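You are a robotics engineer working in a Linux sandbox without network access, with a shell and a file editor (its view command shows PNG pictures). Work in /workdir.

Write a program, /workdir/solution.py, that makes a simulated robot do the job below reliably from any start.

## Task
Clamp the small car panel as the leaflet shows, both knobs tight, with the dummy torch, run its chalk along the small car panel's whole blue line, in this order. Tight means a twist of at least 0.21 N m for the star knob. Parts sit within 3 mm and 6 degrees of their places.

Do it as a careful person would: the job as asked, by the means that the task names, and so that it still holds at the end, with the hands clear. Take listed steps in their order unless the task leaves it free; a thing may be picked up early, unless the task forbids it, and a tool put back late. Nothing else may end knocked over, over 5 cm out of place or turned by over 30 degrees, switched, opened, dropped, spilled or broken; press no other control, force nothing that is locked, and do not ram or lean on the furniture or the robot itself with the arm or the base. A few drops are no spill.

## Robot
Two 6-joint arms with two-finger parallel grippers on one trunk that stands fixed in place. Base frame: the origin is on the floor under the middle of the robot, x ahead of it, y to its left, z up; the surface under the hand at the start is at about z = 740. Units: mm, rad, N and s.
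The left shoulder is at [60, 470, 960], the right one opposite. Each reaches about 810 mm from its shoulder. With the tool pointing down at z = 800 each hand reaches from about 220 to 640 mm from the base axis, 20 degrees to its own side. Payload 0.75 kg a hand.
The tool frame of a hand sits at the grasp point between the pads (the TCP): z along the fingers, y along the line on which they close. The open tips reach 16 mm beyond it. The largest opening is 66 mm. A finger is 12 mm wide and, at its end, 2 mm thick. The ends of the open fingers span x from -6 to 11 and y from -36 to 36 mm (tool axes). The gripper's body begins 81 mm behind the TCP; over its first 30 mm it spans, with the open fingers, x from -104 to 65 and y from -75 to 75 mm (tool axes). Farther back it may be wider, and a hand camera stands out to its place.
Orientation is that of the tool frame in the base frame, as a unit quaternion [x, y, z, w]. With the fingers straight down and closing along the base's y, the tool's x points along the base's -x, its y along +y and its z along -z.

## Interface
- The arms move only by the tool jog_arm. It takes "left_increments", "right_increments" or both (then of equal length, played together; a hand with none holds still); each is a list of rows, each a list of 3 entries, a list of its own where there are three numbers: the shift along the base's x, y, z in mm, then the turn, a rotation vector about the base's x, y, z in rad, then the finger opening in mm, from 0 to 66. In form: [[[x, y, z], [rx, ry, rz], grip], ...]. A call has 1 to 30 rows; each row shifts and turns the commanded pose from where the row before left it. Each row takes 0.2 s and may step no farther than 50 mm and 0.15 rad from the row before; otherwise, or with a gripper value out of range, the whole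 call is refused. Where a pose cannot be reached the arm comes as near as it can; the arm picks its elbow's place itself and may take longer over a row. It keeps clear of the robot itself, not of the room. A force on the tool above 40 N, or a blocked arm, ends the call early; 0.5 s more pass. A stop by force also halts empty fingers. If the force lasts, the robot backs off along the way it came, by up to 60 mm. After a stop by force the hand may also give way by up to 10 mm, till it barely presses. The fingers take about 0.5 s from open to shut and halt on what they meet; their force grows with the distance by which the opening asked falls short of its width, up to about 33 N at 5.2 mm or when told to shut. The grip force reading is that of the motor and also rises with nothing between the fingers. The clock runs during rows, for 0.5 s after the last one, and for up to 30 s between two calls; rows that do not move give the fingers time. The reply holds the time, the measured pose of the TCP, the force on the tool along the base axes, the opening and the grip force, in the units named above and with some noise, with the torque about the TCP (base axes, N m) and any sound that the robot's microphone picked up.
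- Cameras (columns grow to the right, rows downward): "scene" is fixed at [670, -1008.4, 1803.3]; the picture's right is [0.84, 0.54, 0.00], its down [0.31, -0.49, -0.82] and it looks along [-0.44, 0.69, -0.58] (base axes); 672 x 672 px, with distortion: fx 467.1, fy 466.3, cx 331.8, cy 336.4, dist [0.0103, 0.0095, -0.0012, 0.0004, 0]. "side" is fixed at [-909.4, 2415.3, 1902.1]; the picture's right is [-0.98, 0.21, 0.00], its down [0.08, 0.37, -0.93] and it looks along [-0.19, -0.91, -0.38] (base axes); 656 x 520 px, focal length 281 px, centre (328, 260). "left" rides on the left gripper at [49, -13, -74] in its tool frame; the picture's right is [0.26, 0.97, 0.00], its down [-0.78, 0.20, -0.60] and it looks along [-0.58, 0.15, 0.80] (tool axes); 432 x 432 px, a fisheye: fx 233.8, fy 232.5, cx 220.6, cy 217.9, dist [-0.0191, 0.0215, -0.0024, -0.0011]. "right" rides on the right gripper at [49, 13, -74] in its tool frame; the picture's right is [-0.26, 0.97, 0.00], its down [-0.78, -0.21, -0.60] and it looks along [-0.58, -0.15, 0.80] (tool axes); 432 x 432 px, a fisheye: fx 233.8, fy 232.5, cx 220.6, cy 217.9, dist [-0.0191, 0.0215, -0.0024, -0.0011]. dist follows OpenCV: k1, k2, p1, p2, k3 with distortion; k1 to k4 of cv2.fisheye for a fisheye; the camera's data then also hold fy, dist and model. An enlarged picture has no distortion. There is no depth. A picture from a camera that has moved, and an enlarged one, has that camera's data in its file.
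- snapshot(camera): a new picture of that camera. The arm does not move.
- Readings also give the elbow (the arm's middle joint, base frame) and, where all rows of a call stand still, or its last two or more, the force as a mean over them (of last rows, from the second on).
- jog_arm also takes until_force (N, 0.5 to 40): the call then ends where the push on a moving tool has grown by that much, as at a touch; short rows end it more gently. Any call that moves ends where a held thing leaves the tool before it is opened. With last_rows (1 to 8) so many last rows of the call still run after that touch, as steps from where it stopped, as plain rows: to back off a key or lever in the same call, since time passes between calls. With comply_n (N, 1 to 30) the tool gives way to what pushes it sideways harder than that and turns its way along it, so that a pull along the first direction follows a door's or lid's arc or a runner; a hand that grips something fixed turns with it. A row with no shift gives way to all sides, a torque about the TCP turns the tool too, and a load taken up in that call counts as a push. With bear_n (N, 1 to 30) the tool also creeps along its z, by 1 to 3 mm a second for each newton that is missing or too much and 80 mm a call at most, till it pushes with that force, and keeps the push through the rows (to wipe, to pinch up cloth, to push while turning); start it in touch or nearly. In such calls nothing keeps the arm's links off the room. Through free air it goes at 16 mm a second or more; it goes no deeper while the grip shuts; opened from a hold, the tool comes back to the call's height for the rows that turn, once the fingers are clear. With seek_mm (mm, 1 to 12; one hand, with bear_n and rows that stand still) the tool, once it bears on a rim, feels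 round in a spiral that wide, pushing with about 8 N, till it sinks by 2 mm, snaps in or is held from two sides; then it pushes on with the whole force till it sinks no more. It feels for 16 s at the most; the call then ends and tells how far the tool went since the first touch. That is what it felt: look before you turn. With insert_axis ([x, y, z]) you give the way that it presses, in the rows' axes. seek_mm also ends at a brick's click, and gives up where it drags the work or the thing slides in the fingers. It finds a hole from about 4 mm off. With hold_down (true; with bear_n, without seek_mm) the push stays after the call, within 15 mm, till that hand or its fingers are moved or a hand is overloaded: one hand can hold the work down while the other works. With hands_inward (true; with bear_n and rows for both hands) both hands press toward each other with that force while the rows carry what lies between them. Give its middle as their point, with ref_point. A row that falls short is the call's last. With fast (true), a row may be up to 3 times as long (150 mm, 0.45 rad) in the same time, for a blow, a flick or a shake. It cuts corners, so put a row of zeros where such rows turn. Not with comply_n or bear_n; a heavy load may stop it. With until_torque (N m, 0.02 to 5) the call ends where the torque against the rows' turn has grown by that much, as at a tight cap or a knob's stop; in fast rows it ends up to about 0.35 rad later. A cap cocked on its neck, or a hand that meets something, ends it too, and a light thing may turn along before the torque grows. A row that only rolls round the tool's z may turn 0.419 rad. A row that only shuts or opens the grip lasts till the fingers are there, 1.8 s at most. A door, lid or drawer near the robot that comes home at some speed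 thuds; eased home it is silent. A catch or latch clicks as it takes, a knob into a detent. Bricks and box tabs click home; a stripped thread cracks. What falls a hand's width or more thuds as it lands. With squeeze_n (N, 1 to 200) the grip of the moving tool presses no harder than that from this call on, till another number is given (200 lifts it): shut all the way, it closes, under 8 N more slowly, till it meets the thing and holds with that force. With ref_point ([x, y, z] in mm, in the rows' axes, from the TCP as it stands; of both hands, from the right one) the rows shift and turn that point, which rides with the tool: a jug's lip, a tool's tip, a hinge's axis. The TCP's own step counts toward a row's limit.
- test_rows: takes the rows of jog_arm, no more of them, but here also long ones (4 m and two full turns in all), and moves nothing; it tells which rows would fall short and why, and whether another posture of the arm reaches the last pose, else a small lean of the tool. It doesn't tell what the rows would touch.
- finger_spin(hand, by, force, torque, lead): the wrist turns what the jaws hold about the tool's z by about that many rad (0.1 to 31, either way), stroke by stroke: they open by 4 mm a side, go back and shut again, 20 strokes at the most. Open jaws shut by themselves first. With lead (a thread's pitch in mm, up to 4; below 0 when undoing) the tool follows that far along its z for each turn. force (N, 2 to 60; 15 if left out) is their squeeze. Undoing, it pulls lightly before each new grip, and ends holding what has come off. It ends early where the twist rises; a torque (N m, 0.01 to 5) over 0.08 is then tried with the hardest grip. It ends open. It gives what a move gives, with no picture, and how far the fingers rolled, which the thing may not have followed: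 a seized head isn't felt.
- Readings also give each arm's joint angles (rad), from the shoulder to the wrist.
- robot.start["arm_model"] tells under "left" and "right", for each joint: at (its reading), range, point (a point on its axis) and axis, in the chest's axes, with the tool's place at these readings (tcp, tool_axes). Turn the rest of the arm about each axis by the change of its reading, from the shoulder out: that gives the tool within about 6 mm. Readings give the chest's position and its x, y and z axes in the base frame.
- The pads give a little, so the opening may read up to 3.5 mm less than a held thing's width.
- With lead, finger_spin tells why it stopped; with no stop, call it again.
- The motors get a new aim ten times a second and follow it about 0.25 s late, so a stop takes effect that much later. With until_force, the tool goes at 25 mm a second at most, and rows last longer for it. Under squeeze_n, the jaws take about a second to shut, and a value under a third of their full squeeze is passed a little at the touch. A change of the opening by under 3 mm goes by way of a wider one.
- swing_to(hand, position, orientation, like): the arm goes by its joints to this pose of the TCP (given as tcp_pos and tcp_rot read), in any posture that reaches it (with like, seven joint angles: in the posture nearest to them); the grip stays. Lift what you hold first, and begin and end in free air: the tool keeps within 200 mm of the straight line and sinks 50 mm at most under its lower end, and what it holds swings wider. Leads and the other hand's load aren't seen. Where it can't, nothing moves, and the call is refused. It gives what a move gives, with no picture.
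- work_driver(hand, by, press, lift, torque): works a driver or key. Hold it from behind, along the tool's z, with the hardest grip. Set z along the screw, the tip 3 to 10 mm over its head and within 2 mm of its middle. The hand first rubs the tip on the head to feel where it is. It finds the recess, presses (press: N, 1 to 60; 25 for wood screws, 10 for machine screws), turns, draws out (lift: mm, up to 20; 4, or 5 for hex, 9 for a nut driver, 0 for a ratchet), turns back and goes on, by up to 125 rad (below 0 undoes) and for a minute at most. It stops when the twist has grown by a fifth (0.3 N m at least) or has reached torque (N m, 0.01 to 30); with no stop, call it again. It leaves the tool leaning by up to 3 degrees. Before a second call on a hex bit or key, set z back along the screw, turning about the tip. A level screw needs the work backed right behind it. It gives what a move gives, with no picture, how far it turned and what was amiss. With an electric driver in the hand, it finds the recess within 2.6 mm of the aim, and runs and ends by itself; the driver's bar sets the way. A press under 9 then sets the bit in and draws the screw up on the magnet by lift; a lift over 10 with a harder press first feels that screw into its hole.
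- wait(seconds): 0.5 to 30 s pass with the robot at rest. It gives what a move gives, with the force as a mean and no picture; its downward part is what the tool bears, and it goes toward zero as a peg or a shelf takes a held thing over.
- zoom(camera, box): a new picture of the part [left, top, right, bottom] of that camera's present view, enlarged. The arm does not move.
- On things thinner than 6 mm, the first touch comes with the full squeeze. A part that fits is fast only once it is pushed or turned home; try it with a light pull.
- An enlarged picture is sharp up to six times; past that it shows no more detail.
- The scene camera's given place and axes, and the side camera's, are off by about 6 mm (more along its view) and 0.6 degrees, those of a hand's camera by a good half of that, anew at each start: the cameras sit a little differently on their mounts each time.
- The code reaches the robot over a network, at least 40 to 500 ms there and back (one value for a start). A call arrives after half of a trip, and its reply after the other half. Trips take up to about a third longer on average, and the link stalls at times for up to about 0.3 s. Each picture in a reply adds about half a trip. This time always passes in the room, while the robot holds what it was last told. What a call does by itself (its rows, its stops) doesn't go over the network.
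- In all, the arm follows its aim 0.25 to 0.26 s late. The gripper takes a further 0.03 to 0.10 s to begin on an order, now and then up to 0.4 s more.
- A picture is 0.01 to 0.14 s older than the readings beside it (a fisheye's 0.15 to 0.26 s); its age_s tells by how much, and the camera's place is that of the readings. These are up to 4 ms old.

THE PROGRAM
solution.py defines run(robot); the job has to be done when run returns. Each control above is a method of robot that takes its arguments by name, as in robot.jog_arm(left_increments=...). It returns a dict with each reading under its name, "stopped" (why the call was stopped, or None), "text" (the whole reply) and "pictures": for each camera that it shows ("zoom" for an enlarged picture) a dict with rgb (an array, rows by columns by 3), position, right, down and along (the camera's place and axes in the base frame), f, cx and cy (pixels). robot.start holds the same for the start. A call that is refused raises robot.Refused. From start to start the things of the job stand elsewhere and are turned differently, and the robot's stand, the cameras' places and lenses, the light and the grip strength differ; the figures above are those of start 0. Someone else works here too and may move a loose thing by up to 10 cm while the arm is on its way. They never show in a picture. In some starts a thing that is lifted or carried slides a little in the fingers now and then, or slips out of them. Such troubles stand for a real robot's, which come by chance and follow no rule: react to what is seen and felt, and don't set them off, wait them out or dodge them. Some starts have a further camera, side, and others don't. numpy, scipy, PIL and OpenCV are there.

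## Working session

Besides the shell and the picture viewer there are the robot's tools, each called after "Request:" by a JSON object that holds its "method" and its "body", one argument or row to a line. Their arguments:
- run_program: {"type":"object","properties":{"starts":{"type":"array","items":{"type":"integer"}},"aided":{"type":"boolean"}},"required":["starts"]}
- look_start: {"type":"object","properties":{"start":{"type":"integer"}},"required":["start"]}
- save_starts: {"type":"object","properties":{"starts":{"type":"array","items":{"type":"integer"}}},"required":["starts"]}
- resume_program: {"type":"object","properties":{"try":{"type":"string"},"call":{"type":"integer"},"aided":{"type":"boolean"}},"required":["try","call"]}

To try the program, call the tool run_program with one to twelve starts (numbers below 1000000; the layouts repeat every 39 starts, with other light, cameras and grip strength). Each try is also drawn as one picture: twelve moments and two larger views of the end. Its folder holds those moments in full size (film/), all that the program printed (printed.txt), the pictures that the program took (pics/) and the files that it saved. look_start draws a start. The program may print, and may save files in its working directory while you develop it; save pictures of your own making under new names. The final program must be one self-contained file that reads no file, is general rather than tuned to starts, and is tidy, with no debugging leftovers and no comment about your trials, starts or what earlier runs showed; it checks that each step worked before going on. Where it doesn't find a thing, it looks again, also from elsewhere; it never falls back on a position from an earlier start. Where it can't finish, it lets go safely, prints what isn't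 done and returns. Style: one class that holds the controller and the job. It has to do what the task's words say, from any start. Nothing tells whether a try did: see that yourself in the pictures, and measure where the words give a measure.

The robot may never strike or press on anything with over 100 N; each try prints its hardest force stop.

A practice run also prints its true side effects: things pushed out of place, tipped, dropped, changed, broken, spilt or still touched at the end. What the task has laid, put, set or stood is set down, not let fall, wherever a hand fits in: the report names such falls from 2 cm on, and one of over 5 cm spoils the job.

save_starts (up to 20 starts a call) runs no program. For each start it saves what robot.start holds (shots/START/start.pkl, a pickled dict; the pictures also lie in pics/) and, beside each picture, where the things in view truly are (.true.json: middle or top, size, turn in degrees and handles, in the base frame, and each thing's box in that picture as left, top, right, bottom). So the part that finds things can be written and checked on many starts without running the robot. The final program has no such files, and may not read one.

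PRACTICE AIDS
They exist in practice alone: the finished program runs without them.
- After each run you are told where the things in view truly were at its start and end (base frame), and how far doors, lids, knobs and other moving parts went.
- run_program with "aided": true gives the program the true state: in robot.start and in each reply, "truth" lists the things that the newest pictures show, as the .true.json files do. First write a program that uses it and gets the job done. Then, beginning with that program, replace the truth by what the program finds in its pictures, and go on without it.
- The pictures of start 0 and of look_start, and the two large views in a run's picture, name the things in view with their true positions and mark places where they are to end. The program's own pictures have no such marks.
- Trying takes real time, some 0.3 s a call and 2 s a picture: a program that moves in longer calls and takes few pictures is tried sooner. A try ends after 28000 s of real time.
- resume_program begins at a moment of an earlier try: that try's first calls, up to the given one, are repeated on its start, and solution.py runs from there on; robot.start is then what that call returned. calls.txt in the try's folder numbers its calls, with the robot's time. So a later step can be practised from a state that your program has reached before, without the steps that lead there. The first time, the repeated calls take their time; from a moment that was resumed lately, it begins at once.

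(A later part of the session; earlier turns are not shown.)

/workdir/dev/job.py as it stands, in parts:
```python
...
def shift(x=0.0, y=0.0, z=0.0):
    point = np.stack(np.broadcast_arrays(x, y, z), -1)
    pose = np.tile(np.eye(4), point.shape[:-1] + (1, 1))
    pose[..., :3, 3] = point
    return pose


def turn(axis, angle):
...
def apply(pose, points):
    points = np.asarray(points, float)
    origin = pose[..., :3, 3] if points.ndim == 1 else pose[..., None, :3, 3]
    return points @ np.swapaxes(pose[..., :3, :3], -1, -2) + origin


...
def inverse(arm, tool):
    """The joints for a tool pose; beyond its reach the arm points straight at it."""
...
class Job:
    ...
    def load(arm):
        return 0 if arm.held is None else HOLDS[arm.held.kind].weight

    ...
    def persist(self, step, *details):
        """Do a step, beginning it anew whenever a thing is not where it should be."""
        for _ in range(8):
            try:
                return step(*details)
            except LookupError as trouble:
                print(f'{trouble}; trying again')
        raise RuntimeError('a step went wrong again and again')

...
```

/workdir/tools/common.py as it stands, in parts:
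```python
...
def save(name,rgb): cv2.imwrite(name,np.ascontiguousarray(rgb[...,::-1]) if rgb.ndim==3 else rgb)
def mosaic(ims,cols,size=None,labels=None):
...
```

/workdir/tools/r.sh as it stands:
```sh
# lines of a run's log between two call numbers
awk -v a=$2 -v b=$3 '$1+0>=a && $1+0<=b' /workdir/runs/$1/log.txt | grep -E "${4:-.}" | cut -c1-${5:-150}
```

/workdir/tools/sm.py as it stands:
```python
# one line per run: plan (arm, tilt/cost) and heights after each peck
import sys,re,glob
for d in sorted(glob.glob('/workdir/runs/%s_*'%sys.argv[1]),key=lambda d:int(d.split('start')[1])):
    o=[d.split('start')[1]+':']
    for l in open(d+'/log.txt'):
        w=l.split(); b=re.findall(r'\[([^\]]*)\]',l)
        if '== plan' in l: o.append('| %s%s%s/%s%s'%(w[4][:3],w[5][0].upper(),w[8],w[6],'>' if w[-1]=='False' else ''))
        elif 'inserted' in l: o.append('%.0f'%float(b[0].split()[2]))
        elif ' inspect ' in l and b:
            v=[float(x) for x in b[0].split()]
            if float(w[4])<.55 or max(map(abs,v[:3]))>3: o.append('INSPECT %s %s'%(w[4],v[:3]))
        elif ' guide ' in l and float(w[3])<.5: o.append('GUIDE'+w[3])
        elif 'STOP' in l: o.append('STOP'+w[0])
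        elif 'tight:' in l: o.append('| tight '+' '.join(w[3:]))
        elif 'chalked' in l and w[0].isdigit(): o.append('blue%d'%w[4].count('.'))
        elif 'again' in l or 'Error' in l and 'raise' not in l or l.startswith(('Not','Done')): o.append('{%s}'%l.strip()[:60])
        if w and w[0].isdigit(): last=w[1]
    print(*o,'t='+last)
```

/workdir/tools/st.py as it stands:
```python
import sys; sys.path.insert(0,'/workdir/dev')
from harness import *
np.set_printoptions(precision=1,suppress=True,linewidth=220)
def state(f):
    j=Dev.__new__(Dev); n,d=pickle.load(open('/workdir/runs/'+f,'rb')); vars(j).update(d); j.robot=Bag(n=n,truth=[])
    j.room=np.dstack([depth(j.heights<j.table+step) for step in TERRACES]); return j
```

Request:
{"method": "run_program", "body": {
  "starts": [1,4,5,8,13,15,17,18],
  "aided": true
}}

```text
start 1: the program ran to its end; ended at 1610 s after 1260 calls; force stops 0; side effects: none; picture: runs/031_start1/film.png
truly, at the start (base frame, mm): trim jig middle [496.0, 101.0, 777.0], turned -87.0 degrees; jig rail middle [437.0, 485.0, 756.0], turned -90.0 degrees; locating pin middle [685.0, 310.0, 758.0], turned -42.0 degrees; jig rail middle [437.0, 410.0, 756.0], turned -90.0 degrees; locating pin middle [659.0, 51.0, 758.0], turned -130.0 degrees; small car panel middle [585.0, 415.0, 771.0], turned -90.0 degrees; jig strap middle [532.0, -323.0, 746.0], turned -105.0 degrees; jig strap middle [346.0, -155.0, 751.0], turned -155.0 degrees; thrust collar middle [350.0, 53.0, 744.0], turned 117.0 degrees; thrust collar middle [355.0, -323.0, 744.0], turned 34.0 degrees; star knob middle [494.0, -95.0, 756.0], turned -102.0 degrees; star knob middle [629.0, -105.0, 751.0], turned 100.0 degrees; dummy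 torch middle [540.0, -214.0, 810.0], turned -88.0 degrees; blue clamp tray middle [455.0, -178.0, 772.0], turned -88.0 degrees; black hose middle [408.0, -545.0, 744.0]; black plug middle [543.0, -495.0, 749.0], turned -90.0 degrees
truly, at the end (base frame, mm): trim jig middle [496.0, 101.0, 777.0], turned -87.0 degrees; jig rail middle [500.0, 0.0, 766.0], turned -88.0 degrees; locating pin middle [476.0, 203.0, 773.0], turned -129.0 degrees; jig rail middle [490.0, 204.0, 766.0], turned -87.0 degrees; locating pin middle [486.0, 0.0, 773.0], turned -76.0 degrees; small car panel middle [482.0, 102.0, 801.0], turned -87.0 degrees; jig strap middle [536.0, 206.0, 783.0], turned -87.0 degrees; jig strap middle [546.0, 1.0, 783.0], turned -88.0 degrees; thrust collar middle [539.0, 206.0, 793.0], turned 71.0 degrees; thrust collar middle [548.0, 2.0, 793.0], turned 84.0 degrees; star knob middle [548.0, 2.0, 808.0], turned -72.0 degrees; star knob middle [538.0, 206.0, 808.0], turned 10.0 degrees; dummy torch middle [543.0, -214.0, 810.0], turned -87.0 degrees; blue clamp tray middle [455.0, -178.0, 772.0], turned -88.0 degrees; blue panel tray middle [485.0, 415.0, 749.0], turned -90.0 degrees; jig leaflet middle [833.0, 55.0, 873.0], turned -96.0 degrees
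truly, parts that move: brown carton left bottom flap turns from 90 (shut) to 0 (open) degrees: 0 at the start, 0 to 0 on the way, 0 at the end; brown carton left wall turns from 90 (shut) to 0 (open) degrees: 2 at the start, 2 to 2 on the way, 2 at the end
MARK survey call 61
MARK rail1 call 111
MARK rail2 call 197
MARK pin1 call 262
MARK pin2 call 333
MARK panel1 call 372
MARK strap1 call 449
MARK strap2 call 520
MARK collar1 call 560
MARK collar2 call 600
MARK knob1 call 680
MARK knob2 call 755
MARK tight1 call 895
MARK tight2 call 1116
MARK chalk call 1260

start 4: the program ran to its end; ended at 1048 s after 730 calls; force stops 0; side effects: none; picture: runs/031_start4/film.png
truly, at the start (base frame, mm): trim jig middle [511.0, 52.0, 777.0], turned -91.0 degrees; jig rail middle [436.0, 460.0, 756.0], turned -99.0 degrees; locating pin middle [312.0, 374.0, 758.0], turned -170.0 degrees; jig rail middle [448.0, 365.0, 756.0], turned -89.0 degrees; locating pin middle [357.0, -76.0, 758.0], turned -52.0 degrees; small car panel middle [596.0, 372.0, 771.0], turned -89.0 degrees; jig strap middle [307.0, -324.0, 746.0], turned -10.0 degrees; jig strap middle [397.0, -185.0, 751.0], turned -117.0 degrees; thrust collar middle [312.0, -94.0, 744.0], turned -47.0 degrees; thrust collar middle [513.0, -196.0, 749.0], turned 40.0 degrees; star knob middle [520.0, -261.0, 756.0], turned 161.0 degrees; star knob middle [673.0, -86.0, 751.0], turned 116.0 degrees; dummy torch middle [565.0, -276.0, 810.0], turned -93.0 degrees; blue clamp tray middle [484.0, -231.0, 772.0], turned -93.0 degrees; blue panel tray middle [496.0, 370.0, 749.0], turned -89.0 degrees
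truly, at the end (base frame, mm): trim jig middle [511.0, 52.0, 777.0], turned -91.0 degrees; jig rail middle [509.0, -51.0, 766.0], turned -91.0 degrees; locating pin middle [499.0, 154.0, 773.0], turned 25.0 degrees; jig rail middle [512.0, 154.0, 766.0], turned -91.0 degrees; locating pin middle [495.0, -51.0, 773.0], turned -9.0 degrees; small car panel middle [497.0, 52.0, 801.0], turned -91.0 degrees; jig strap middle [559.0, 153.0, 783.0], turned -91.0 degrees; jig strap middle [556.0, -51.0, 783.0], turned -91.0 degrees; thrust collar middle [561.0, 153.0, 793.0], turned 24.0 degrees; thrust collar middle [557.0, -51.0, 793.0], turned -23.0 degrees; star knob middle [557.0, -51.0, 816.0], turned -136.0 degrees; star knob middle [304.0, -33.0, 754.0], turned 12.0 degrees; dummy torch middle [568.0, -283.0, 810.0], turned -92.0 degrees; blue clamp tray middle [486.0, -235.0, 772.0], turned -94.0 degrees; black hose middle [408.0, -595.0, 744.0]; black plug middle [543.0, -545.0, 749.0], turned -90.0 degrees
MARK survey call 61
MARK rail1 call 113
MARK rail2 call 189
MARK pin1 call 234
MARK pin2 call 275
MARK panel1 call 312
MARK strap1 call 357
MARK strap2 call 429
MARK collar1 call 492
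MARK collar2 call 557
MARK knob1 call 617
RuntimeError: a step went wrong again and again
MARK error call 730

start 5: the program ran to its end; ended at 2712 s after 1738 calls; force stops 0; side effects: none; picture: runs/031_start5/film.png
truly, at the start (base frame, mm): trim jig middle [536.0, -62.0, 777.0], turned -88.0 degrees; jig rail middle [423.0, 363.0, 756.0], turned -88.0 degrees; jig rail middle [425.0, 288.0, 756.0], turned -88.0 degrees; locating pin middle [365.0, 9.0, 758.0], turned -108.0 degrees; small car panel middle [573.0, 297.0, 771.0], turned -88.0 degrees; jig strap middle [367.0, -125.0, 746.0], turned 9.0 degrees; jig strap middle [440.0, -337.0, 751.0], turned -93.0 degrees; thrust collar middle [330.0, -16.0, 744.0], turned 79.0 degrees; thrust collar middle [498.0, -411.0, 749.0], turned -87.0 degrees; star knob middle [488.0, -471.0, 751.0], turned 24.0 degrees; star knob middle [645.0, -269.0, 751.0], turned 158.0 degrees; dummy torch middle [552.0, -370.0, 810.0], turned -89.0 degrees; blue clamp tray middle [467.0, -332.0, 772.0], turned -89.0 degrees; black plug middle [543.0, -645.0, 749.0], turned -90.0 degrees; blue panel tray middle [473.0, 294.0, 749.0], turned -88.0 degrees
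truly, at the end (base frame, mm): trim jig middle [536.0, -62.0, 777.0], turned -88.0 degrees; jig rail middle [539.0, -165.0, 766.0], turned -88.0 degrees; locating pin middle [518.0, 39.0, 773.0], turned 149.0 degrees; jig rail middle [532.0, 40.0, 766.0], turned -88.0 degrees; locating pin middle [525.0, -166.0, 773.0], turned -145.0 degrees; small car panel middle [523.0, -64.0, 801.0], turned -88.0 degrees; jig strap middle [585.0, -163.0, 783.0], turned -86.0 degrees; jig strap middle [578.0, 41.0, 783.0], turned -87.0 degrees; thrust collar middle [588.0, -163.0, 793.0], turned 57.0 degrees; thrust collar middle [580.0, 41.0, 793.0], turned -172.0 degrees; star knob middle [587.0, -162.0, 808.0], turned -21.0 degrees; star knob middle [579.0, 41.0, 808.0], turned -68.0 degrees; dummy torch middle [554.0, -369.0, 810.0], turned -89.0 degrees; blue clamp tray middle [467.0, -332.0, 772.0], turned -89.0 degrees; jig leaflet middle [818.0, -78.0, 873.0], turned -86.0 degrees; blue panel tray middle [473.0, 294.0, 749.0], turned -88.0 degrees
MARK survey call 61
MARK rail1 call 106
MARK rail2 call 182
MARK pin1 call 246
MARK pin2 call 316
MARK panel1 call 371
MARK strap1 call 410
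MARK strap2 call 479
MARK collar1 call 523
MARK collar2 call 597
MARK knob1 call 641
MARK knob2 call 1214
MARK tight1 call 1364
MARK tight2 call 1587
MARK chalk call 1738

start 8: the program ran to its end; ended at 937 s after 739 calls; force stops 2, the hardest at 47 N; side effects: tj rail1 is still touched; picture: runs/031_start8/film.png
truly, at the start (base frame, mm): trim jig middle [620.0, 81.0, 777.0], turned 88.0 degrees; jig rail middle [490.0, 490.0, 756.0], turned -87.0 degrees; locating pin middle [600.0, 261.0, 758.0], turned 145.0 degrees; jig rail middle [493.0, 415.0, 756.0], turned -87.0 degrees; locating pin middle [412.0, 343.0, 763.0], turned -99.0 degrees; small car panel middle [641.0, 427.0, 771.0], turned -87.0 degrees; jig strap middle [358.0, -240.0, 746.0], turned -172.0 degrees; jig strap middle [465.0, -195.0, 751.0], turned -90.0 degrees; thrust collar middle [480.0, -34.0, 744.0], turned 5.0 degrees; thrust collar middle [365.0, 8.0, 744.0], turned 137.0 degrees; star knob middle [636.0, -139.0, 756.0], turned 119.0 degrees; dummy torch middle [610.0, -229.0, 810.0], turned -90.0 degrees; blue clamp tray middle [526.0, -190.0, 772.0], turned -90.0 degrees
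truly, at the end (base frame, mm): trim jig middle [620.0, 81.0, 777.0], turned 88.0 degrees; jig rail middle [624.0, 183.0, 766.0], turned 88.0 degrees; jig rail middle [365.0, -397.0, 794.0], turned -180.0 degrees; small car panel middle [641.0, 427.0, 771.0], turned -87.0 degrees; jig strap middle [358.0, -240.0, 746.0], turned -172.0 degrees; jig strap middle [465.0, -195.0, 751.0], turned -90.0 degrees; thrust collar middle [480.0, -34.0, 744.0], turned 5.0 degrees; star knob middle [636.0, -139.0, 756.0], turned 119.0 degrees; star knob middle [714.0, -260.0, 751.0], turned 50.0 degrees; dummy torch middle [610.0, -229.0, 810.0], turned -90.0 degrees; black hose middle [458.0, -545.0, 744.0]; black plug middle [593.0, -495.0, 749.0], turned -90.0 degrees; black plug middle [593.0, -595.0, 749.0], turned -90.0 degrees; yellow plug middle [593.0, -675.0, 749.0], turned -90.0 degrees; blue clamp tray middle [526.0, -190.0, 772.0], turned -90.0 degrees; blue panel tray middle [541.0, 422.0, 749.0], turned -87.0 degrees
MARK survey call 61
MARK rail1 call 111
RuntimeError: the right arm was stopped on its way: stopped in row 4 (right hand): the force on the tool passed its limit at 47 N (the readings are from after the stop); the commanded pose is now the measured one
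MARK error call 739

start 13: the program ran to its end; ended at 2029 s after 1437 calls; force stops 0; side effects: none; picture: runs/031_start13/film.png
truly, at the start (base frame, mm): trim jig middle [548.0, 51.0, 777.0], turned -92.0 degrees; jig rail middle [445.0, 456.0, 756.0], turned -91.0 degrees; locating pin middle [483.0, 279.0, 763.0], turned 27.0 degrees; jig rail middle [444.0, 381.0, 756.0], turned -91.0 degrees; locating pin middle [340.0, 148.0, 758.0], turned 60.0 degrees; small car panel middle [592.0, 382.0, 771.0], turned -91.0 degrees; jig strap middle [441.0, -220.0, 751.0], turned 165.0 degrees; jig strap middle [662.0, -181.0, 746.0], turned -145.0 degrees; thrust collar middle [320.0, 21.0, 744.0], turned -85.0 degrees; thrust collar middle [474.0, -374.0, 744.0], turned -118.0 degrees; star knob middle [383.0, -360.0, 751.0], turned 65.0 degrees; star knob middle [349.0, -160.0, 756.0], turned 178.0 degrees; dummy torch middle [554.0, -274.0, 810.0], turned -90.0 degrees; blue clamp tray middle [470.0, -235.0, 772.0], turned -90.0 degrees
truly, at the end (base frame, mm): trim jig middle [549.0, 51.0, 777.0], turned -92.0 degrees; jig rail middle [545.0, -50.0, 766.0], turned -92.0 degrees; locating pin middle [531.0, -50.0, 773.0], turned 32.0 degrees; jig rail middle [551.0, 153.0, 766.0], turned -92.0 degrees; locating pin middle [537.0, 154.0, 773.0], turned 32.0 degrees; small car panel middle [535.0, 53.0, 801.0], turned -92.0 degrees; jig strap middle [597.0, 152.0, 783.0], turned -91.0 degrees; jig strap middle [591.0, -53.0, 783.0], turned -91.0 degrees; thrust collar middle [598.0, 152.0, 793.0], turned -86.0 degrees; thrust collar middle [593.0, -52.0, 793.0], turned -10.0 degrees; star knob middle [593.0, -52.0, 808.0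], turned 2.0 degrees; star knob middle [598.0, 152.0, 808.0], turned -144.0 degrees; dummy torch middle [554.0, -274.0, 810.0], turned -90.0 degrees; blue clamp tray middle [470.0, -235.0, 772.0], turned -90.0 degrees; jig leaflet middle [823.0, 52.0, 873.0], turned -87.0 degrees; blue panel tray middle [492.0, 385.0, 749.0], turned -91.0 degrees
MARK survey call 61
MARK rail1 call 106
MARK rail2 call 229
MARK pin1 call 268
MARK pin2 call 336
MARK panel1 call 373
MARK strap1 call 443
MARK strap2 call 620
MARK collar1 call 660
MARK collar2 call 741
MARK knob1 call 867
MARK knob2 call 940
MARK tight1 call 1088
MARK tight2 call 1291
MARK chalk call 1437

start 15: the program ran to its end; ended at 1655 s after 1155 calls; force stops 0; side effects: none; picture: runs/031_start15/film.png
truly, at the start (base frame, mm): trim jig middle [526.0, -58.0, 777.0], turned -95.0 degrees; jig rail middle [360.0, 8.0, 751.0], turned -175.0 degrees; locating pin middle [320.0, -142.0, 758.0], turned -110.0 degrees; jig rail middle [451.0, 327.0, 756.0], turned 24.0 degrees; locating pin middle [494.0, 211.0, 763.0], turned 37.0 degrees; small car panel middle [586.0, 286.0, 771.0], turned -90.0 degrees; jig strap middle [562.0, -474.0, 746.0], turned 86.0 degrees; jig strap middle [647.0, -334.0, 746.0], turned -92.0 degrees; thrust collar middle [293.0, -245.0, 744.0], turned 152.0 degrees; thrust collar middle [305.0, -179.0, 744.0], turned 94.0 degrees; star knob middle [383.0, -522.0, 751.0], turned -38.0 degrees; star knob middle [654.0, -262.0, 751.0], turned -33.0 degrees; dummy torch middle [554.0, -375.0, 810.0], turned -90.0 degrees; blue clamp tray middle [470.0, -335.0, 772.0], turned -90.0 degrees; blue panel tray middle [486.0, 287.0, 749.0], turned -90.0 degrees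; black plug middle [543.0, -645.0, 749.0], turned -90.0 degrees
truly, at the end (base frame, mm): trim jig middle [526.0, -58.0, 777.0], turned -95.0 degrees; jig rail middle [535.0, 44.0, 766.0], turned -95.0 degrees; locating pin middle [501.0, -159.0, 773.0], turned 161.0 degrees; jig rail middle [515.0, -159.0, 766.0], turned -95.0 degrees; locating pin middle [521.0, 45.0, 773.0], turned -17.0 degrees; small car panel middle [512.0, -58.0, 801.0], turned -96.0 degrees; jig strap middle [581.0, 39.0, 783.0], turned -93.0 degrees; jig strap middle [561.0, -164.0, 783.0], turned -95.0 degrees; thrust collar middle [582.0, 39.0, 793.0], turned 137.0 degrees; thrust collar middle [563.0, -164.0, 793.0], turned -28.0 degrees; star knob middle [563.0, -164.0, 808.0], turned -88.0 degrees; star knob middle [582.0, 39.0, 808.0], turned -4.0 degrees; dummy torch middle [556.0, -375.0, 810.0], turned -90.0 degrees; blue clamp tray middle [470.0, -335.0, 772.0], turned -90.0 degrees; jig leaflet middle [805.0, -178.0, 873.0], turned -89.0 degrees; blue panel tray middle [486.0, 287.0, 749.0], turned -90.0 degrees
MARK survey call 61
MARK rail1 call 110
MARK rail2 call 188
MARK pin1 call 226
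MARK pin2 call 267
MARK panel1 call 309
MARK strap1 call 349
MARK strap2 call 421
MARK collar1 call 461
MARK collar2 call 530
MARK knob1 call 573
MARK knob2 call 640
MARK tight1 call 862
MARK tight2 call 1010
MARK chalk call 1155

start 17: the program ran to its end; ended at 2504 s after 1687 calls; force stops 0; side effects: none; picture: runs/031_start17/film.png
truly, at the start (base frame, mm): trim jig middle [511.0, 89.0, 777.0], turned -1.0 degrees; jig rail middle [429.0, 507.0, 756.0], turned -96.0 degrees; locating pin middle [373.0, 563.0, 763.0], turned -103.0 degrees; jig rail middle [383.0, 235.0, 751.0], turned 87.0 degrees; locating pin middle [761.0, 350.0, 758.0], turned -131.0 degrees; small car panel middle [569.0, 422.0, 771.0], turned -96.0 degrees; jig strap middle [315.0, 0.0, 746.0], turned -174.0 degrees; jig strap middle [469.0, -161.0, 751.0], turned 73.0 degrees; thrust collar middle [492.0, -291.0, 744.0], turned -116.0 degrees; thrust collar middle [553.0, -338.0, 744.0], turned -154.0 degrees; star knob middle [334.0, -355.0, 751.0], turned -93.0 degrees; star knob middle [357.0, -127.0, 756.0], turned 111.0 degrees; dummy torch middle [508.0, -224.0, 810.0], turned -91.0 degrees; blue clamp tray middle [424.0, -183.0, 772.0], turned -91.0 degrees; blue panel tray middle [470.0, 432.0, 749.0], turned -96.0 degrees
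truly, at the end (base frame, mm): trim jig middle [511.0, 88.0, 777.0], turned -1.0 degrees; jig rail middle [614.0, 86.0, 766.0], turned -1.0 degrees; locating pin middle [409.0, 75.0, 773.0], turned -102.0 degrees; jig rail middle [410.0, 89.0, 766.0], turned -1.0 degrees; locating pin middle [614.0, 72.0, 773.0], turned -133.0 degrees; small car panel middle [512.0, 73.0, 801.0], turned 179.0 degrees; jig strap middle [410.0, 135.0, 783.0], turned -1.0 degrees; jig strap middle [613.0, 133.0, 783.0], turned -1.0 degrees; thrust collar middle [614.0, 134.0, 793.0], turned 35.0 degrees; thrust collar middle [410.0, 136.0, 793.0], turned -170.0 degrees; star knob middle [410.0, 137.0, 808.0], turned 4.0 degrees; star knob middle [614.0, 134.0, 808.0], turned 92.0 degrees; dummy torch middle [508.0, -224.0, 810.0], turned -91.0 degrees; blue clamp tray middle [424.0, -183.0, 772.0], turned -91.0 degrees; blue panel tray middle [470.0, 432.0, 749.0], turned -96.0 degrees; jig leaflet middle [796.0, 86.0, 873.0], turned -90.0 degrees
MARK survey call 61
MARK rail1 call 115
MARK rail2 call 200
MARK pin1 call 238
MARK pin2 call 280
MARK panel1 call 316
MARK strap1 call 379
MARK strap2 call 839
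MARK collar1 call 904
MARK collar2 call 1024
MARK knob1 call 1105
MARK knob2 call 1191
MARK tight1 call 1329
MARK tight2 call 1541
MARK chalk call 1687

start 18: the program ran to its end; ended at 427 s after 214 calls; force stops 0; side effects: none; picture: runs/031_start18/film.png
truly, at the start (base frame, mm): trim jig middle [524.0, -9.0, 777.0], turned 19.0 degrees; jig rail middle [431.0, 373.0, 756.0], turned -85.0 degrees; locating pin middle [322.0, 83.0, 758.0], turned -94.0 degrees; jig rail middle [437.0, 299.0, 756.0], turned -85.0 degrees; locating pin middle [299.0, -81.0, 758.0], turned -38.0 degrees; small car panel middle [584.0, 315.0, 771.0], turned -85.0 degrees; jig strap middle [353.0, -465.0, 746.0], turned -90.0 degrees; jig strap middle [475.0, -457.0, 746.0], turned 69.0 degrees; thrust collar middle [498.0, -200.0, 749.0], turned 97.0 degrees; thrust collar middle [309.0, -348.0, 744.0], turned 39.0 degrees; star knob middle [443.0, -269.0, 756.0], turned 27.0 degrees; star knob middle [664.0, -227.0, 751.0], turned -98.0 degrees; dummy torch middle [567.0, -316.0, 810.0], turned -91.0 degrees; blue clamp tray middle [484.0, -274.0, 772.0], turned -91.0 degrees; blue panel tray middle [484.0, 307.0, 749.0], turned -85.0 degrees; black hose middle [408.0, -645.0, 744.0]
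truly, at the end (base frame, mm): trim jig middle [524.0, -9.0, 777.0], turned 19.0 degrees; jig rail middle [419.0, 271.0, 765.0], turned 160.0 degrees; locating pin middle [322.0, 83.0, 758.0], turned -94.0 degrees; jig rail middle [429.0, -44.0, 766.0], turned 19.0 degrees; locating pin middle [299.0, -81.0, 758.0], turned -38.0 degrees; small car panel middle [584.0, 315.0, 771.0], turned -85.0 degrees; jig strap middle [353.0, -465.0, 746.0], turned -90.0 degrees; jig strap middle [475.0, -457.0, 746.0], turned 69.0 degrees; thrust collar middle [498.0, -200.0, 749.0], turned 97.0 degrees; thrust collar middle [309.0, -348.0, 744.0], turned 39.0 degrees; star knob middle [443.0, -269.0, 756.0], turned 27.0 degrees; star knob middle [664.0, -227.0, 751.0], turned -98.0 degrees; dummy torch middle [567.0, -316.0, 810.0], turned -91.0 degrees; blue panel tray middle [484.0, 307.0, 749.0], turned -85.0 degrees; black hose middle [408.0, -645.0, 744.0]; gusset bundle middle [650.0, 395.0, 559.0], turned -90.0 degrees
MARK survey call 61
MARK rail1 call 110
RuntimeError: a step went wrong again and again
MARK error call 214
```

```bash
cd /workdir; python3 tools/sm.py 031 | sed 's/; trying again//g' | cut -c1-900
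```

```text
1: | raiL9/0.1 58 1 | raiL5/3.3> | raiR45/0.6 61 58 0 | pinL32/4.5> | pinL0/1.9 1 | pinL54/9.4> | pinR18/4.4 2 | panL18/0.0 1 | strR18/2.5> | strL18/0.0 {the strap is not where it was} | strL14/0.0 3 | strR18/5.0> | strR45/2.1 38 0 | colL9/0.1 2 | colR36/4.7 2 | knoR41/0.4 11 7 9 9 6 10 8 -0 | knoR36/2.7> | knoL18/0.0 12 8 1 INSPECT 0.86 [0.1, 1.0, 3.1] | tight left 0.34 thread -0.8 | tight right 0.48 thread -0.2 | chaR32/0.9 GUIDE0.38 2 blue0 t=1610
4: | raiL14/0.0 0 | raiL9/2.7> | raiR32/0.2 0 | pinL0/1.9 -2 | pinR14/3.4 0 | panL32/0.2 1 | strR41/0.6 0 | strR5/2.6> | strL23/0.0 3 | colR27/1.5 GUIDE0.44 1 | colR0/4.0> | colL23/0.0 0 | knoR32/0.2 GUIDE0.43 8 8 10 8 -1 | knoR50/4.0> STOP[635] {the knob left the fingers} | knoL18/0.0 {the knob is not where it was} | knoL18/0.0 {the knob is not where it was} | knoL18/0.0 {the knob is not where it was} | knoL18/0.0 {the knob is not where it was} | knoL18/0.0 {the knob is not where it was} | knoL18/0.0 {the knob is not where it was} | knoL18/0.0 {the knob is not where it was} {raise RuntimeError('a step went wrong again and again')} {RuntimeError: a step went wrong again and again} t=1048
5: | raiL36/1.1 0 | raiL-32/3.9> | raiR18/0.0 0 | pinR5/2.4 21 20 20 0 | pinL59/9.1> | pinL18/4.4 -0 | panL50/2.9 22 14 -1 | strR18/0.4 -0 | strR14/4.6> | strL45/2.1 -0 | colR18/2.3 {the collar is not where it was} | colR27/0.1 0 | colR14/5.8> | colL41/1.2 1 | knoR23/0.0 10 0 | knoR23/2.9> | knoL41/0.4 8 9 8 8 8 9 8 7 9 8 8 {the knob would not go home} | knoL41/0.4 8 8 9 9 7 10 7 8 10 7 9 {the knob would not go home} | knoL54/1.1 9 9 7 9 8 8 8 8 8 9 8 {the knob would not go home} | knoL59/2.0 8 8 8 9 8 8 8 8 8 8 9 {the knob would not go home} | knoR50/2.2 10 7 9 8 8 9 8 -1 | tight right 0.38 thread -0.4 | tight left 0.38 thread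 -0.2 | chaR32/0.5 GUIDE0.39 0 blue0 t=2712
8: | raiL-27/1.9 -0 | raiL14/6.1> | raiR54/3.6 {the rail is not where it was} | raiR54/3.7 GUIDE0.34 60 58 58 57 58 58 58 58 58 58 58 {the rail would not go home} | raiR41/6.6 GUIDE0.25 59 58 58 58 58 58 58 58 58 58 58 {the rail would not go home} | raiR-45/6.9 GUIDE0.24 60 58 58 58 58 58 58 58 58 58 58 {the rail would not go home} | raiR54/9.9 GUIDE0.17 57 58 58 58 58 58 58 58 60 58 58 {the rail would not go home} | raiR41/12.8 GUIDE0.19 59 62 62 58 58 54 57 57 58 58 58 STOP[737] STOP[738] {RuntimeError: the right arm was stopped on its way: stopped } t=937
13: | raiL14/0.3 0 | raiL9/3.2> | raiR45/0.6 STOP[151] {the rail left the fingers} | raiL14/4.7> | raiR41/0.5 1 | pinL9/2.7 0 | pinL18/7.0> | pinR23/4.5 2 | panL45/0.7 -0 | strR18/2.7> | strL32/0.2 -0 | strR18/24.9> | strR45/2.1 37 36 36 36 36 35 36 35 36 36 36 {the strap would not go home} | strR-40/5.2 1 | colL23/0.6 -1 | colR-36/5.1 {the fingers were held up beside the collar} | colR-36/3.5 {the fingers were held up beside the collar} | colR-40/3.4 {the fingers were held up beside the collar} | colR-36/5.1 -1 | knoR41/0.4 11 8 8 8 7 8 10 7 9 7 9 {the knob would not go home} | knoL27/0.1 0 | knoR41/0.6 11 7 9 8 9 -1 | tight left 0.36 thread -0.4 | tight right 0.41 thread 0.2 | chaR32/0.9 GUIDE0.35 3 blue0 t=2028
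15: | raiL32/0.4 -1 | raiL18/2.5> | raiR18/0.0 28 -0 | pinR0/1.9 -1 | pinL18/4.1 2 | panL50/3.1 GUIDE0.42 -0 | strR14/0.6 -1 | strR23/3.7> | strL41/1.0 -0 | colR18/0.1 0 | colR0/4.5> | colL36/1.5 -0 | knoR18/0.0 8 0 | knoR27/2.9> | knoL36/0.3 -1 | tight left 0.41 thread -0.2 | tight right 0.39 thread -0.4 | chaR32/0.5 GUIDE0.4 1 blue0 t=1655
17: | raiL14/0.0 {the rail is not where it was} | raiL18/0.0 1 | raiL9/11.2> | raiL50/8.6 60 -0 | pinL0/1.9 2 | pinL45/8.5 3 | panL23/0.1 0 | strL14/0.1 17 16 17 16 17 1 | strR18/6.5> | strL54/4.0 38 36 36 36 36 36 36 36 36 36 36 {the strap would not go home} | strL36/6.4 38 36 36 36 36 36 36 36 36 36 36 {the strap would not go home} | strL-45/6.9 {the fingers were held up beside the strap} | strL-45/6.9 {the fingers were held up beside the strap} | strL-45/7.1 {the fingers were held up beside the strap} | strR18/9.7> | strL-45/6.9 {the strap left the fingers} | strL-45/8.2 2 | colR14/2.5> | colL18/0.0 0 | colR-9/12.8> | colL36/1.5 STOP[950] {the collar left the fingers} | colR5/5.1> | colL36/1.7 1 | knoL36/0.3 10 8 10 8 7 10 8 -1 | knoR41/1.0 GUIDE0.47 10 8 8 8 8 8 -1 | tight left 0.38 thread -0.8 | tight left 0.36 thread 0.0 | chaR32/0.8 GUIDE0.34 2 blue0 t=2504
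18: | raiL27/0.8 -1 | raiL9/4.8> | raiL54/2.2 {the rail is not where it was} | raiL54/2.2 {the rail is not where it was} | raiL54/2.2 {the rail is not where it was} | raiL54/2.2 {the rail is not where it was} | raiL54/2.2 {the rail is not where it was} | raiL54/2.2 {the rail is not where it was} | raiL54/2.2 {the rail is not where it was} | raiL54/2.2 {the rail is not where it was} {raise RuntimeError('a step went wrong again and again')} {RuntimeError: a step went wrong again and again} t=426
```

```bash
cd /workdir/tools; cat > pk.py <<'E'
# true miss (radial, tangential) of each peck on a stud, beside the believed one
from st import *
import re
np.set_printoptions(precision=1,suppress=True,linewidth=200)
NAME=dict(knob='knob',strap='strap',collar='collar',rail='rail',pin='pin')
for d in sys.argv[2:]:
  out=None
  for l in open(f'/workdir/runs/{d}/log.txt'):
    w=l.split()
    if '== plan' in l:
        if out and len(out)>3: print(*out[:9])
        out=[d[9:]+' '+w[0]+' '+w[4]+w[5][0]+w[8]]
    if ' guide ' in l and out: out.append('g'+w[3])
    if 'inserted' in l and w[3] in sys.argv[1]:
        D=pickle.load(open(f'/workdir/runs/{d}/dbg/{int(w[0]):04d}_held.pkl','rb')); p=D['pictures'][0]; k=w[3]
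        J=[t for t in D['truth'] if t['name']=='trim jig']
        m=apply(D['sight'].pose,SHAPES[k].middle); T=[t for t in D['truth'] if k in t['name']]
        if not J or not T: continue
        t=min(T,key=lambda t:norm(m-t['centre']))
        jig=shift(*J[0]['centre'][:2],740)@turn(Z,np.radians(J[0]['yaw']))
        tl=apply(inv(jig),t['centre']); el=apply(inv(D['jig']),m); seat=np.multiply(SEATS[k].place,[np.sign(tl[0]),1,1])
        R=(inv(jig)@turn(Z,inverse(p.arm,p.read)[0]))[:3,:3]
        out.append('T%s E%s h%.0f|'%(((tl-seat)@R)[:2],((el-seat)@R)[:2],float(re.findall(r'\[([^\]]*)\]',l)[0].split()[2])))
  if out and len(out)>3: print(*out[:9])
E
python3 pk.py knob,strap 031_start5 031_start13 031_start17 031_start1 | sed 's/  */ /g;s/\[ /[/g;s/ \]/]/g' | cut -c1-250 | head -24
```

```text
5 597 knobr23 g0.62 T[3.5 -0.5] E[0.8 -0.2] h10| T[1.2 -0.4] E[-0.9 0.] h0|
5 669 knobl41 g0.65 T[2.1 -0.3] E[0.9 -1.] h8| T[3.6 1.1] E[2. -0.6] h9| T[4.2 0.4] E[2.4 -0.5] h8| T[3. 3.2] E[1.6 1.3] h8| T[0.8 1.2] E[-0.4 -0.3] h8| T[4.2 0.4] E[2.3 -1.4] h9| T[3.7 2.5] E[2. 1.1] h8|
5 782 knobl41 g0.62 T[1.5 0.3] E[0.4 0.2] h8| T[1.5 0.3] E[0.8 -0.3] h8| T[2. -0.5] E[0.8 -1.3] h9| T[4.5 1.2] E[3.2 0.4] h9| T[0.7 -0.3] E[-0.2 -0.] h7| T[4. -1.6] E[3. -1.8] h10| T[0.6 -0.3] E[-0.4 0.1] h7|
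5 896 knobl54 g0.6 T[5.3 3.9] E[4.1 1.2] h9| T[4. 2.4] E[2.8 0.2] h9| T[3.2 3.] E[2.4 0.5] h7| T[5.8 4.8] E[4. 1.3] h9| T[3. 4.5] E[2.2 1.2] h8| T[4.6 3.2] E[3.2 -0.3] h8| T[2.1 6.5] E[0.1 2.9] h8|
5 1015 knobl59 g0.6 T[3.2 -3.6] E[2.3 -1.8] h8| T[3.2 -3.6] E[1.6 -1.7] h8| T[4.5 -4.1] E[2.7 -1.9] h8| T[5. -2.7] E[4.3 -0.9] h9| T[3.7 -2.3] E[2.3 -0.7] h8| T[3.6 -4.5] E[2.5 -2.6] h8| T[4.6 -1.8] E[3.2 -0.2] h8|
5 1120 knobr50 g0.66 T[4.9 1.1] E[2.4 1.9] h10| T[2. -0.1] E[-0.5 0.8] h7| T[4.1 -0.9] E[1.7 0.6] h9| T[2.6 -2.2] E[0. -1.1] h8| T[1.3 0.7] E[-2.1 2.8] h8| T[2.6 -2.3] E[0.6 -0.5] h9| T[4.1 -0.9] E[1.5 0.6] h8|
13 473 strapr45 g0.55 T[5.1 -3.5] E[4.4 -3.6] h37| T[4.5 -1.4] E[3.6 -2.3] h36| T[6.6 -2.2] E[5.8 -3.] h36| T[7.2 -4.4] E[6.8 -5.] h36| T[5.9 -1.5] E[5.3 -1.9] h36| T[1.7 -1.2] E[1.7 -1.6] h35| T[7.2 -3.] E[6.7 -3.2] h36|
13 741 knobr41 g0.61 T[5.7 -1.7] E[2.7 -1.3] h11| T[3.6 -1.1] E[0.9 -1.2] h8| T[3.6 -1.1] E[1. -1.2] h8| T[5. -1.] E[2.6 -1.6] h8| T[2.1 0.2] E[-0.4 0.1] h7| T[2.2 -1.2] E[-0.4 -1.] h8| T[7.1 -0.2] E[3.9 -0.5] h10|
13 867 knobr41 g0.52 T[5.6 0.4] E[3.8 -0.2] h11| T[2.9 -0.1] E[0.7 -1.] h7| T[3.4 0.8] E[1. 0.] h9| T[2.9 -0.] E[1.1 -1.5] h8| T[6. 2.7] E[3. 1.7] h9| T[0.7 0.3] E[-1.5 -1.3] h-1|
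17 316 strapl14 g0.65 T[1.9 -1.5] E[1.1 0.8] h17| T[1.9 -1.5] E[0.9 0.8] h16| T[1.9 -1.5] E[1.1 0.8] h17| T[1.1 -0.8] E[1.1 1.1] h16| T[1.9 -1.5] E[0.9 0.7] h17| T[1.1 -0.8] E[0.8 0.9] h1|
17 407 strapl54 g0.57 T[0.5 2.4] E[2.8 1.8] h38| T[-1.4 9.2] E[1. 8.7] h36| T[-2.1 7.9] E[0.4 7.4] h36| T[1.1 7.8] E[3.3 7.9] h36| T[-3.6 9.6] E[-1.4 8.8] h36| T[-2.7 6.7] E[-0.1 6.3] h36| T[-2.6 9.9] E[0.2 9.] h36|
17 527 strapl36 g0.54 T[-3.6 5.3] E[-1.2 3.3] h38| T[-2.3 7.9] E[0. 6.1] h36| T[-3.3 7.5] E[-0.7 5.9] h36| T[-2. 6.9] E[0.5 5.3] h36| T[-4.6 8.2] E[-1.7 6.6] h36| T[-3.4 7.5] E[-1. 5.3] h36| T[-3. 9.7] E[-0.2 7.4] h36|
17 1024 knobl36 g0.62 T[1.7 -0.7] E[1.9 0.5] h10| T[1.2 0.2] E[1. 1.] h8| T[4. -2.8] E[3.3 -2.1] h10| T[4.4 0.7] E[3.6 1.5] h8| T[-0.1 0.6] E[-0.2 1.1] h7| T[2.2 -1.5] E[2.5 -1.] h10| T[2.5 2.] E[2.4 2.2] h8|
17 1105 knobr41 g0.47 T[-3.8 -1.3] E[-3.5 -3.] h10| T[-4. 0.9] E[-3.5 -1.] h8| T[-4.4 -0.4] E[-3.4 -2.3] h8| T[-3.8 -1.3] E[-2.7 -3.4] h8| T[-4. 0.9] E[-3.7 -0.7] h8| T[-4. 0.9] E[-3.4 -1.1] h8| T[-1.3 0.2] E[-0.8 -2.2] h-1|
1 477 strapr45 g0.53 T[0.5 0.2] E[3.1 1.4] h38| T[-0.1 1.] E[2.1 2.1] h0|
1 600 knobr41 g0.55 T[3.4 -1.7] E[3. 0.8] h11| T[0.6 -0.1] E[0.1 2.4] h7| T[1.4 0.5] E[1.5 2.3] h9| T[3.4 -1.7] E[2.8 0.1] h9| T[0.7 1.3] E[0.6 3.1] h6| T[3.4 -1.7] E[2.8 0.7] h10| T[2.1 1.2] E[2.1 2.9] h8|
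1 706 knobl18 g0.61 T[2.9 -1.3] E[2.6 -0.3] h12| T[1.2 0.2] E[0.4 0.9] h8| T[-0.1 0.7] E[-0.3 0.9] h1|
```

```bash
cd /workdir && grep -n "== plan knob" runs/031_start5/log.txt | cut -c1-60; sh tools/r.sh 031_start5 690 730 "guide|held|hover|inserted" 120 | head -40
```

```text
495:597 910 == plan knob right 0.0 tilt 23 [0.0, -0.0, 0.0] 
533:641 973 == plan knob right 2.9 tilt 23 [-0.0, 0.0, 0.0] 
555:669 1015 == plan knob left 0.4 tilt 41 [-0.0, 0.0, -0.0]
678:782 1174 == plan knob left 0.4 tilt 41 [-0.0, 0.0, -0.0]
807:896 1332 == plan knob left 1.1 tilt 54 [0.0, 0.0, 0.0] [
936:1015 1500 == plan knob left 2.0 tilt 59 [0.0, 0.0, 0.0] 
1056:1120 1639 == plan knob right 2.2 tilt 50 [-0.0, -0.0, -
692 1051 held knob 0.79 [-0.3  0.1  1.1 -0.5 -0.6  0.7] w 31.9 1
692 1051 guide 0.65 50 [1.5 0.8 0. ]
694 1055   hover [ 0.6 -1.2  0.6] [0. 0. 0.] [-0.2 -0.   0.2]
695 1057   hover [-0.4  1.4 -1.5] [ 0.6 -1.1  0.6] [-0.   0.1  0.1]
696 1058   hover [0.3 0.7 0.8] [ 0.3 -0.3 -0.3] [-0.1 -0.1  0.1]
700 1062 held knob 0.82 [ 0.3 -0.   0.4 -0.6  3.7  0.5] w 31.9 1
700 1062 inserted knob [-1.2 -1.   8. ] [-2.1  3.4  0.2] entry 8.3
702 1065   hover [1.9 0.2 1. ] [ 0.3 -0.3 -0.3] [ 0.1 -0.2 -0.1]
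703 1067   hover [-1.7 -1.1 -1.2] [ 2.  -0.1  0.6] [ 0.2  0.  -0.2]
704 1068   hover [-0.6  0.6 -0.5] [ 1.  -0.8 -0.2] [ 0.2 -0.1  0.1]
707 1071 held knob 0.8 [ 0.5 -0.1 -0.  -0.2  6.1  0.7] w 31.9 5
707 1071 inserted knob [-0.2 -0.2  9.2] [-1.   1.8 -0.9] entry 8.3
709 1074   hover [-0.8  0.8  0.1] [ 1.  -0.8 -0.2] [ 0.  -0.  -0.1]
710 1076   hover [ 1.6 -0.4 -0.7] [ 0.3 -0.1 -0.1] [-0.2  0.1  0.3]
711 1078   hover [ 0.8 -1.1  1.3] [ 1.2 -0.3 -0.4] [ 0.1 -0.4  0. ]
712 1079   hover [0.4 1.5 1.4] [ 1.6 -0.7  0.1] [-0.1 -0.1  0. ]
713 1081   hover [ 0.8 -1.1  0.7] [ 1.7 -0.1  0.6] [ 0.  -0.3 -0.2]
714 1083   hover [-1.4  1.  -0.3] [ 2.  -0.6  0.9] [ 0.1 -0.1 -0. ]
715 1084   hover [-0.7  1.   0.1] [ 1.5 -0.2  0.8] [ 0.2 -0.1  0. ]
719 1088 held knob 0.81 [ 0.6  0.1 -0.  -0.8  6.2  0.3] w 31.9 1
719 1088 inserted knob [1.2 0.6 8.2] [ 0.4 -0.2  0.2] entry 8.3
720 1090   hover [ 0.5 -0.5 -0.3] [1.2 0.2 0.8] [0.2 0.  0.1]
723 1092 held knob 0.8 [ 0.5 -0.   0.1 -0.5  6.3  0.4] w 31.9 5
723 1092 inserted knob [-0.2  2.1  8.5] [-0.1  0.1 -0.4] entry 8.3
724 1095   hover [ 0.9  1.2 -0.2] [1.2 0.2 0.8] [ 0.1 -0.1  0.2]
725 1096   hover [-1.9 -1.9 -1.5] [2.  1.3 0.7] [ 0.1 -0.   0. ]
726 1098   hover [0.1 0.4 1.3] [ 0.9  0.2 -0.3] [ 0.1 -0.3  0.1]
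729 1100 held knob 0.8 [ 0.5 -0.   0.1 -0.4  6.3  0.5] w 31.9 4
729 1100 inserted knob [-1.5  0.   7.5] [-0.   0.1 -0.4] entry 8.3
730 1103   hover [-0.6  0.9 -0.8] [ 0.9  0.2 -0.3] [-0.3  0.2  0.4]
```

```bash
cd /workdir/tools; python3 pk.py rail 031_start8 | sed 's/  */ /g;s/\[ /[/g;s/ \]/]/g' | cut -c1-200; grep "== plan" ../runs/031_start8/log.txt | cut -c1-130; sh r.sh 031_start8 160 185 "guide|hover|locate" 100 | head -14; sh r.sh 031_start8 730 740 "." 170 | tail -5; grep "== plan" ../runs/031_start18/log.txt | sed -n 2,3p | cut -c1-130; a=$(grep " guide " ../runs/031_start8/log.txt | sed -n 2p | cut -d' ' -f1); b=$(grep "locate rail 0.[0-4]" ../runs/031_start8/log.txt | head -1 | cut -d' ' -f1); c=$(grep "locate rail 0.[0-4]" ../runs/031_start18/log.txt | head -1 | cut -d' ' -f1); d=$(grep "locate knob 0.[0-4]" ../runs/031_start4/log.txt | head -1 | cut -d' ' -f1); e=$(grep "locate strap 0.[0-4]" ../runs/031_start1/log.txt | head -1 | cut -d' ' -f1); f=$(grep "held rail" ../runs/031_start18/log.txt | tail -1 | cut -d' ' -f1); cat > mm.py <<'E'
import sys; from common import *
# cols size run:call ...
save('/workdir/tmp/a.png',mosaic([cv2.imread('/workdir/runs/%s/dbg/%04d.jpg'%(a.split(':')[0],int(a.split(':')[1])))[...,::-1] for a in sys.argv[3:]],int(sys.argv[1]),int(sys.argv[2])))
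E
python3 mm.py 3 430 031_start8:$a 031_start8:$b 031_start18:$f 031_start18:$c 031_start4:$d 031_start1:$e
```

```text
8 143 railr54 g0.34 T[-3.6 12.7] E[1.2 -1.2] h60| T[-3. 16.9] E[1.5 2.3] h58| T[-4.6 15.7] E[-0.2 1.7] h58| T[-4.2 13.5] E[0.1 -0.1] h57| T[-2.9 16.9] E[0.9 2.8] h58| T[-6.2 14.5] E[-1.8 0.7] h58| T[-
8 260 railr41 g0.25 T[-6. 10.8] E[-0.4 -1.2] h59| T[-5. 12.9] E[0.5 1.2] h58| T[-5.2 11.5] E[0. -0.5] h58| T[-6. 10.8] E[-0.5 -0.6] h58| T[-4. 14.9] E[1.7 2.9] h58| T[-6.6 11.7] E[-1.6 -0.4] h58| T[-3
8 369 railr-45 g0.24 T[-3.9 11.3] E[1.3 -1.2] h60| T[-4.4 12.1] E[0.2 -0.5] h58| T[-3.6 12.7] E[1.1 0.2] h58| T[-3.8 11.3] E[1.4 -1.] h58| T[-4. 14.9] E[1. 2.2] h58| T[-6.6 11.6] E[-1.4 -0.8] h58| T[-
8 499 railr54 g0.17 T[-4. 13.6] E[0.2 -1.1] h57| T[-2.5 13.4] E[1.2 -1.9] h58| T[-2.5 13.4] E[1.1 -1.9] h58| T[-2.7 12.] E[1.4 -2.8] h58| T[-2.3 14.8] E[1.5 -0.3] h58| T[-3.1 14.2] E[1. -1.4] h58| T[-
8 615 railr41 g0.19 T[-2.9 15.6] E[4.8 -1.1] h59| T[-7.1 22.2] E[-2.7 8.] h62| T[-5.2 20.8] E[0. -4.9] h62| T[-5.7 30.7] E[-2.7 5.4] h58| T[-3.2 35.4] E[-2.2 11.] h58| T[-6.7 31.1] E[-7.4 9.3] h54| T[
61 103 == plan rail left 1.9 tilt -27 [0.0, -0.0, 0.0] [494.7 482.2 744.3] 0 [623.9 173.3 755.8] True
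111 164 == plan rail left 6.1 tilt 14 [-0.0, 0.0, 0.0] [495.  409.3 744.4] 0 [434. 132. 740.] False
136 200 == plan rail right 3.6 tilt 54 [0.0, 0.0, 0.0] [434.8 132.4 740.6] 0 [613.3 -30.4 755.8] True
143 215 == plan rail right 3.7 tilt 54 [0.0, 0.0, 0.0] [439.8 134.7 744.2] 0 [613.3 -30.4 755.8] True
260 352 == plan rail right 6.6 tilt 41 [-0.0, -0.0, 0.0] [ 562.1 -401.4  748.9] 0 [613.3 -30.4 755.8] True
369 474 == plan rail right 6.9 tilt -45 [0.0, -0.0, 0.0] [408.2 135.  750.1] 0 [613.3 -30.4 755.8] True
499 646 == plan rail right 9.9 tilt 54 [0.0, 0.0, 0.0] [ 378.7 -400.3  745. ] 0 [613.3 -30.4 755.8] True
615 785 == plan rail right 12.8 tilt 41 [-0.0, -0.0, 0.0] [ 380.7 -401.5  751.7] 0 [613.3 -30.4 755.8] True
162 241 guide 0.34 16 [-3.9 -5.3  0. ]
164 244   hover [-0.3 -1.1 -0.7] [0. 0. 0.] [-0.7 -0.2 -0. ]
165 245   hover [0.2 0.1 0.7] [-0.3 -1.  -0.7] [-0.7 -0.3  0.2]
170 249   hover [1.6 2.9 2.3] [-0.3 -1.  -0.7] [-0.5 -0.4  0.4]
171 251   hover [-0.5 -0.8 -0.4] [1.2 1.6 1.4] [-0.5 -0.3  0.3]
172 252   hover [-0.6 -1.2 -0.3] [0.9 1.1 1.2] [-0.7 -0.4  0.2]
173 254   hover [ 0.1 -0.9 -0.9] [0.6 0.6 1.1] [-0.7 -0.3  0.3]
174 255   hover [ 0.3 -0.9 -0.9] [0.7 0.3 0.8] [-0.7 -0.4  0.3]
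175 256   hover [-1.1 -0.8 -2.8] [ 0.8 -0.1  0.4] [-0.7 -0.3  0.3]
176 258   hover [ 0.2 -1.3 -0.1] [ 0.3 -0.4 -0.7] [-0.5 -0.5  0.2]
182 262   hover [-1.7 -1.   0.3] [ 0.4 -0.9 -0.8] [-0.9 -0.2  0.2]
183 264   hover [ 1.  -1.1  0.6] [-1.1 -1.8 -0.5] [-0.7 -0.5  0.1]
184 265   hover [-0.9 -0.6 -1.8] [-0.5 -2.4 -0.1] [-0.9 -0.1 -0. ]
185 267   hover [-0.  -0.6 -0.1] [-0.9 -2.7 -0.8] [-0.8 -0.4  0.2]
733 914 held rail 0.79 [ 1.1 -0.6 -4.3 -0.4 49.7 -0.4] w 29.8 2
733 914 inserted rail [ 2.9 -0.5 58. ] [ 0.1 -1.7 -0.7] entry 57.8
734 916 route 8.1 24 [ 488. -111. 1029.] [ 295. -415. 1023.] [ 377. -468.  784.]
737 935 route 0.6 1 [ 377. -474.  811.] [ 377. -468.  796.] [ 377. -468.  784.]
739 937 MARK error real 1297 cpu 46
110 203 == plan rail left 4.8 tilt 9 [-0.0, -0.0, 0.0] [434.5 374.  744.7] 0 [420. 272. 745.] False
133 244 == plan rail left 2.2 tilt 54 [0.0, 0.0, 0.0] [422.7 271.  754.5] 0 [624.1  24.4 755.5] True
```

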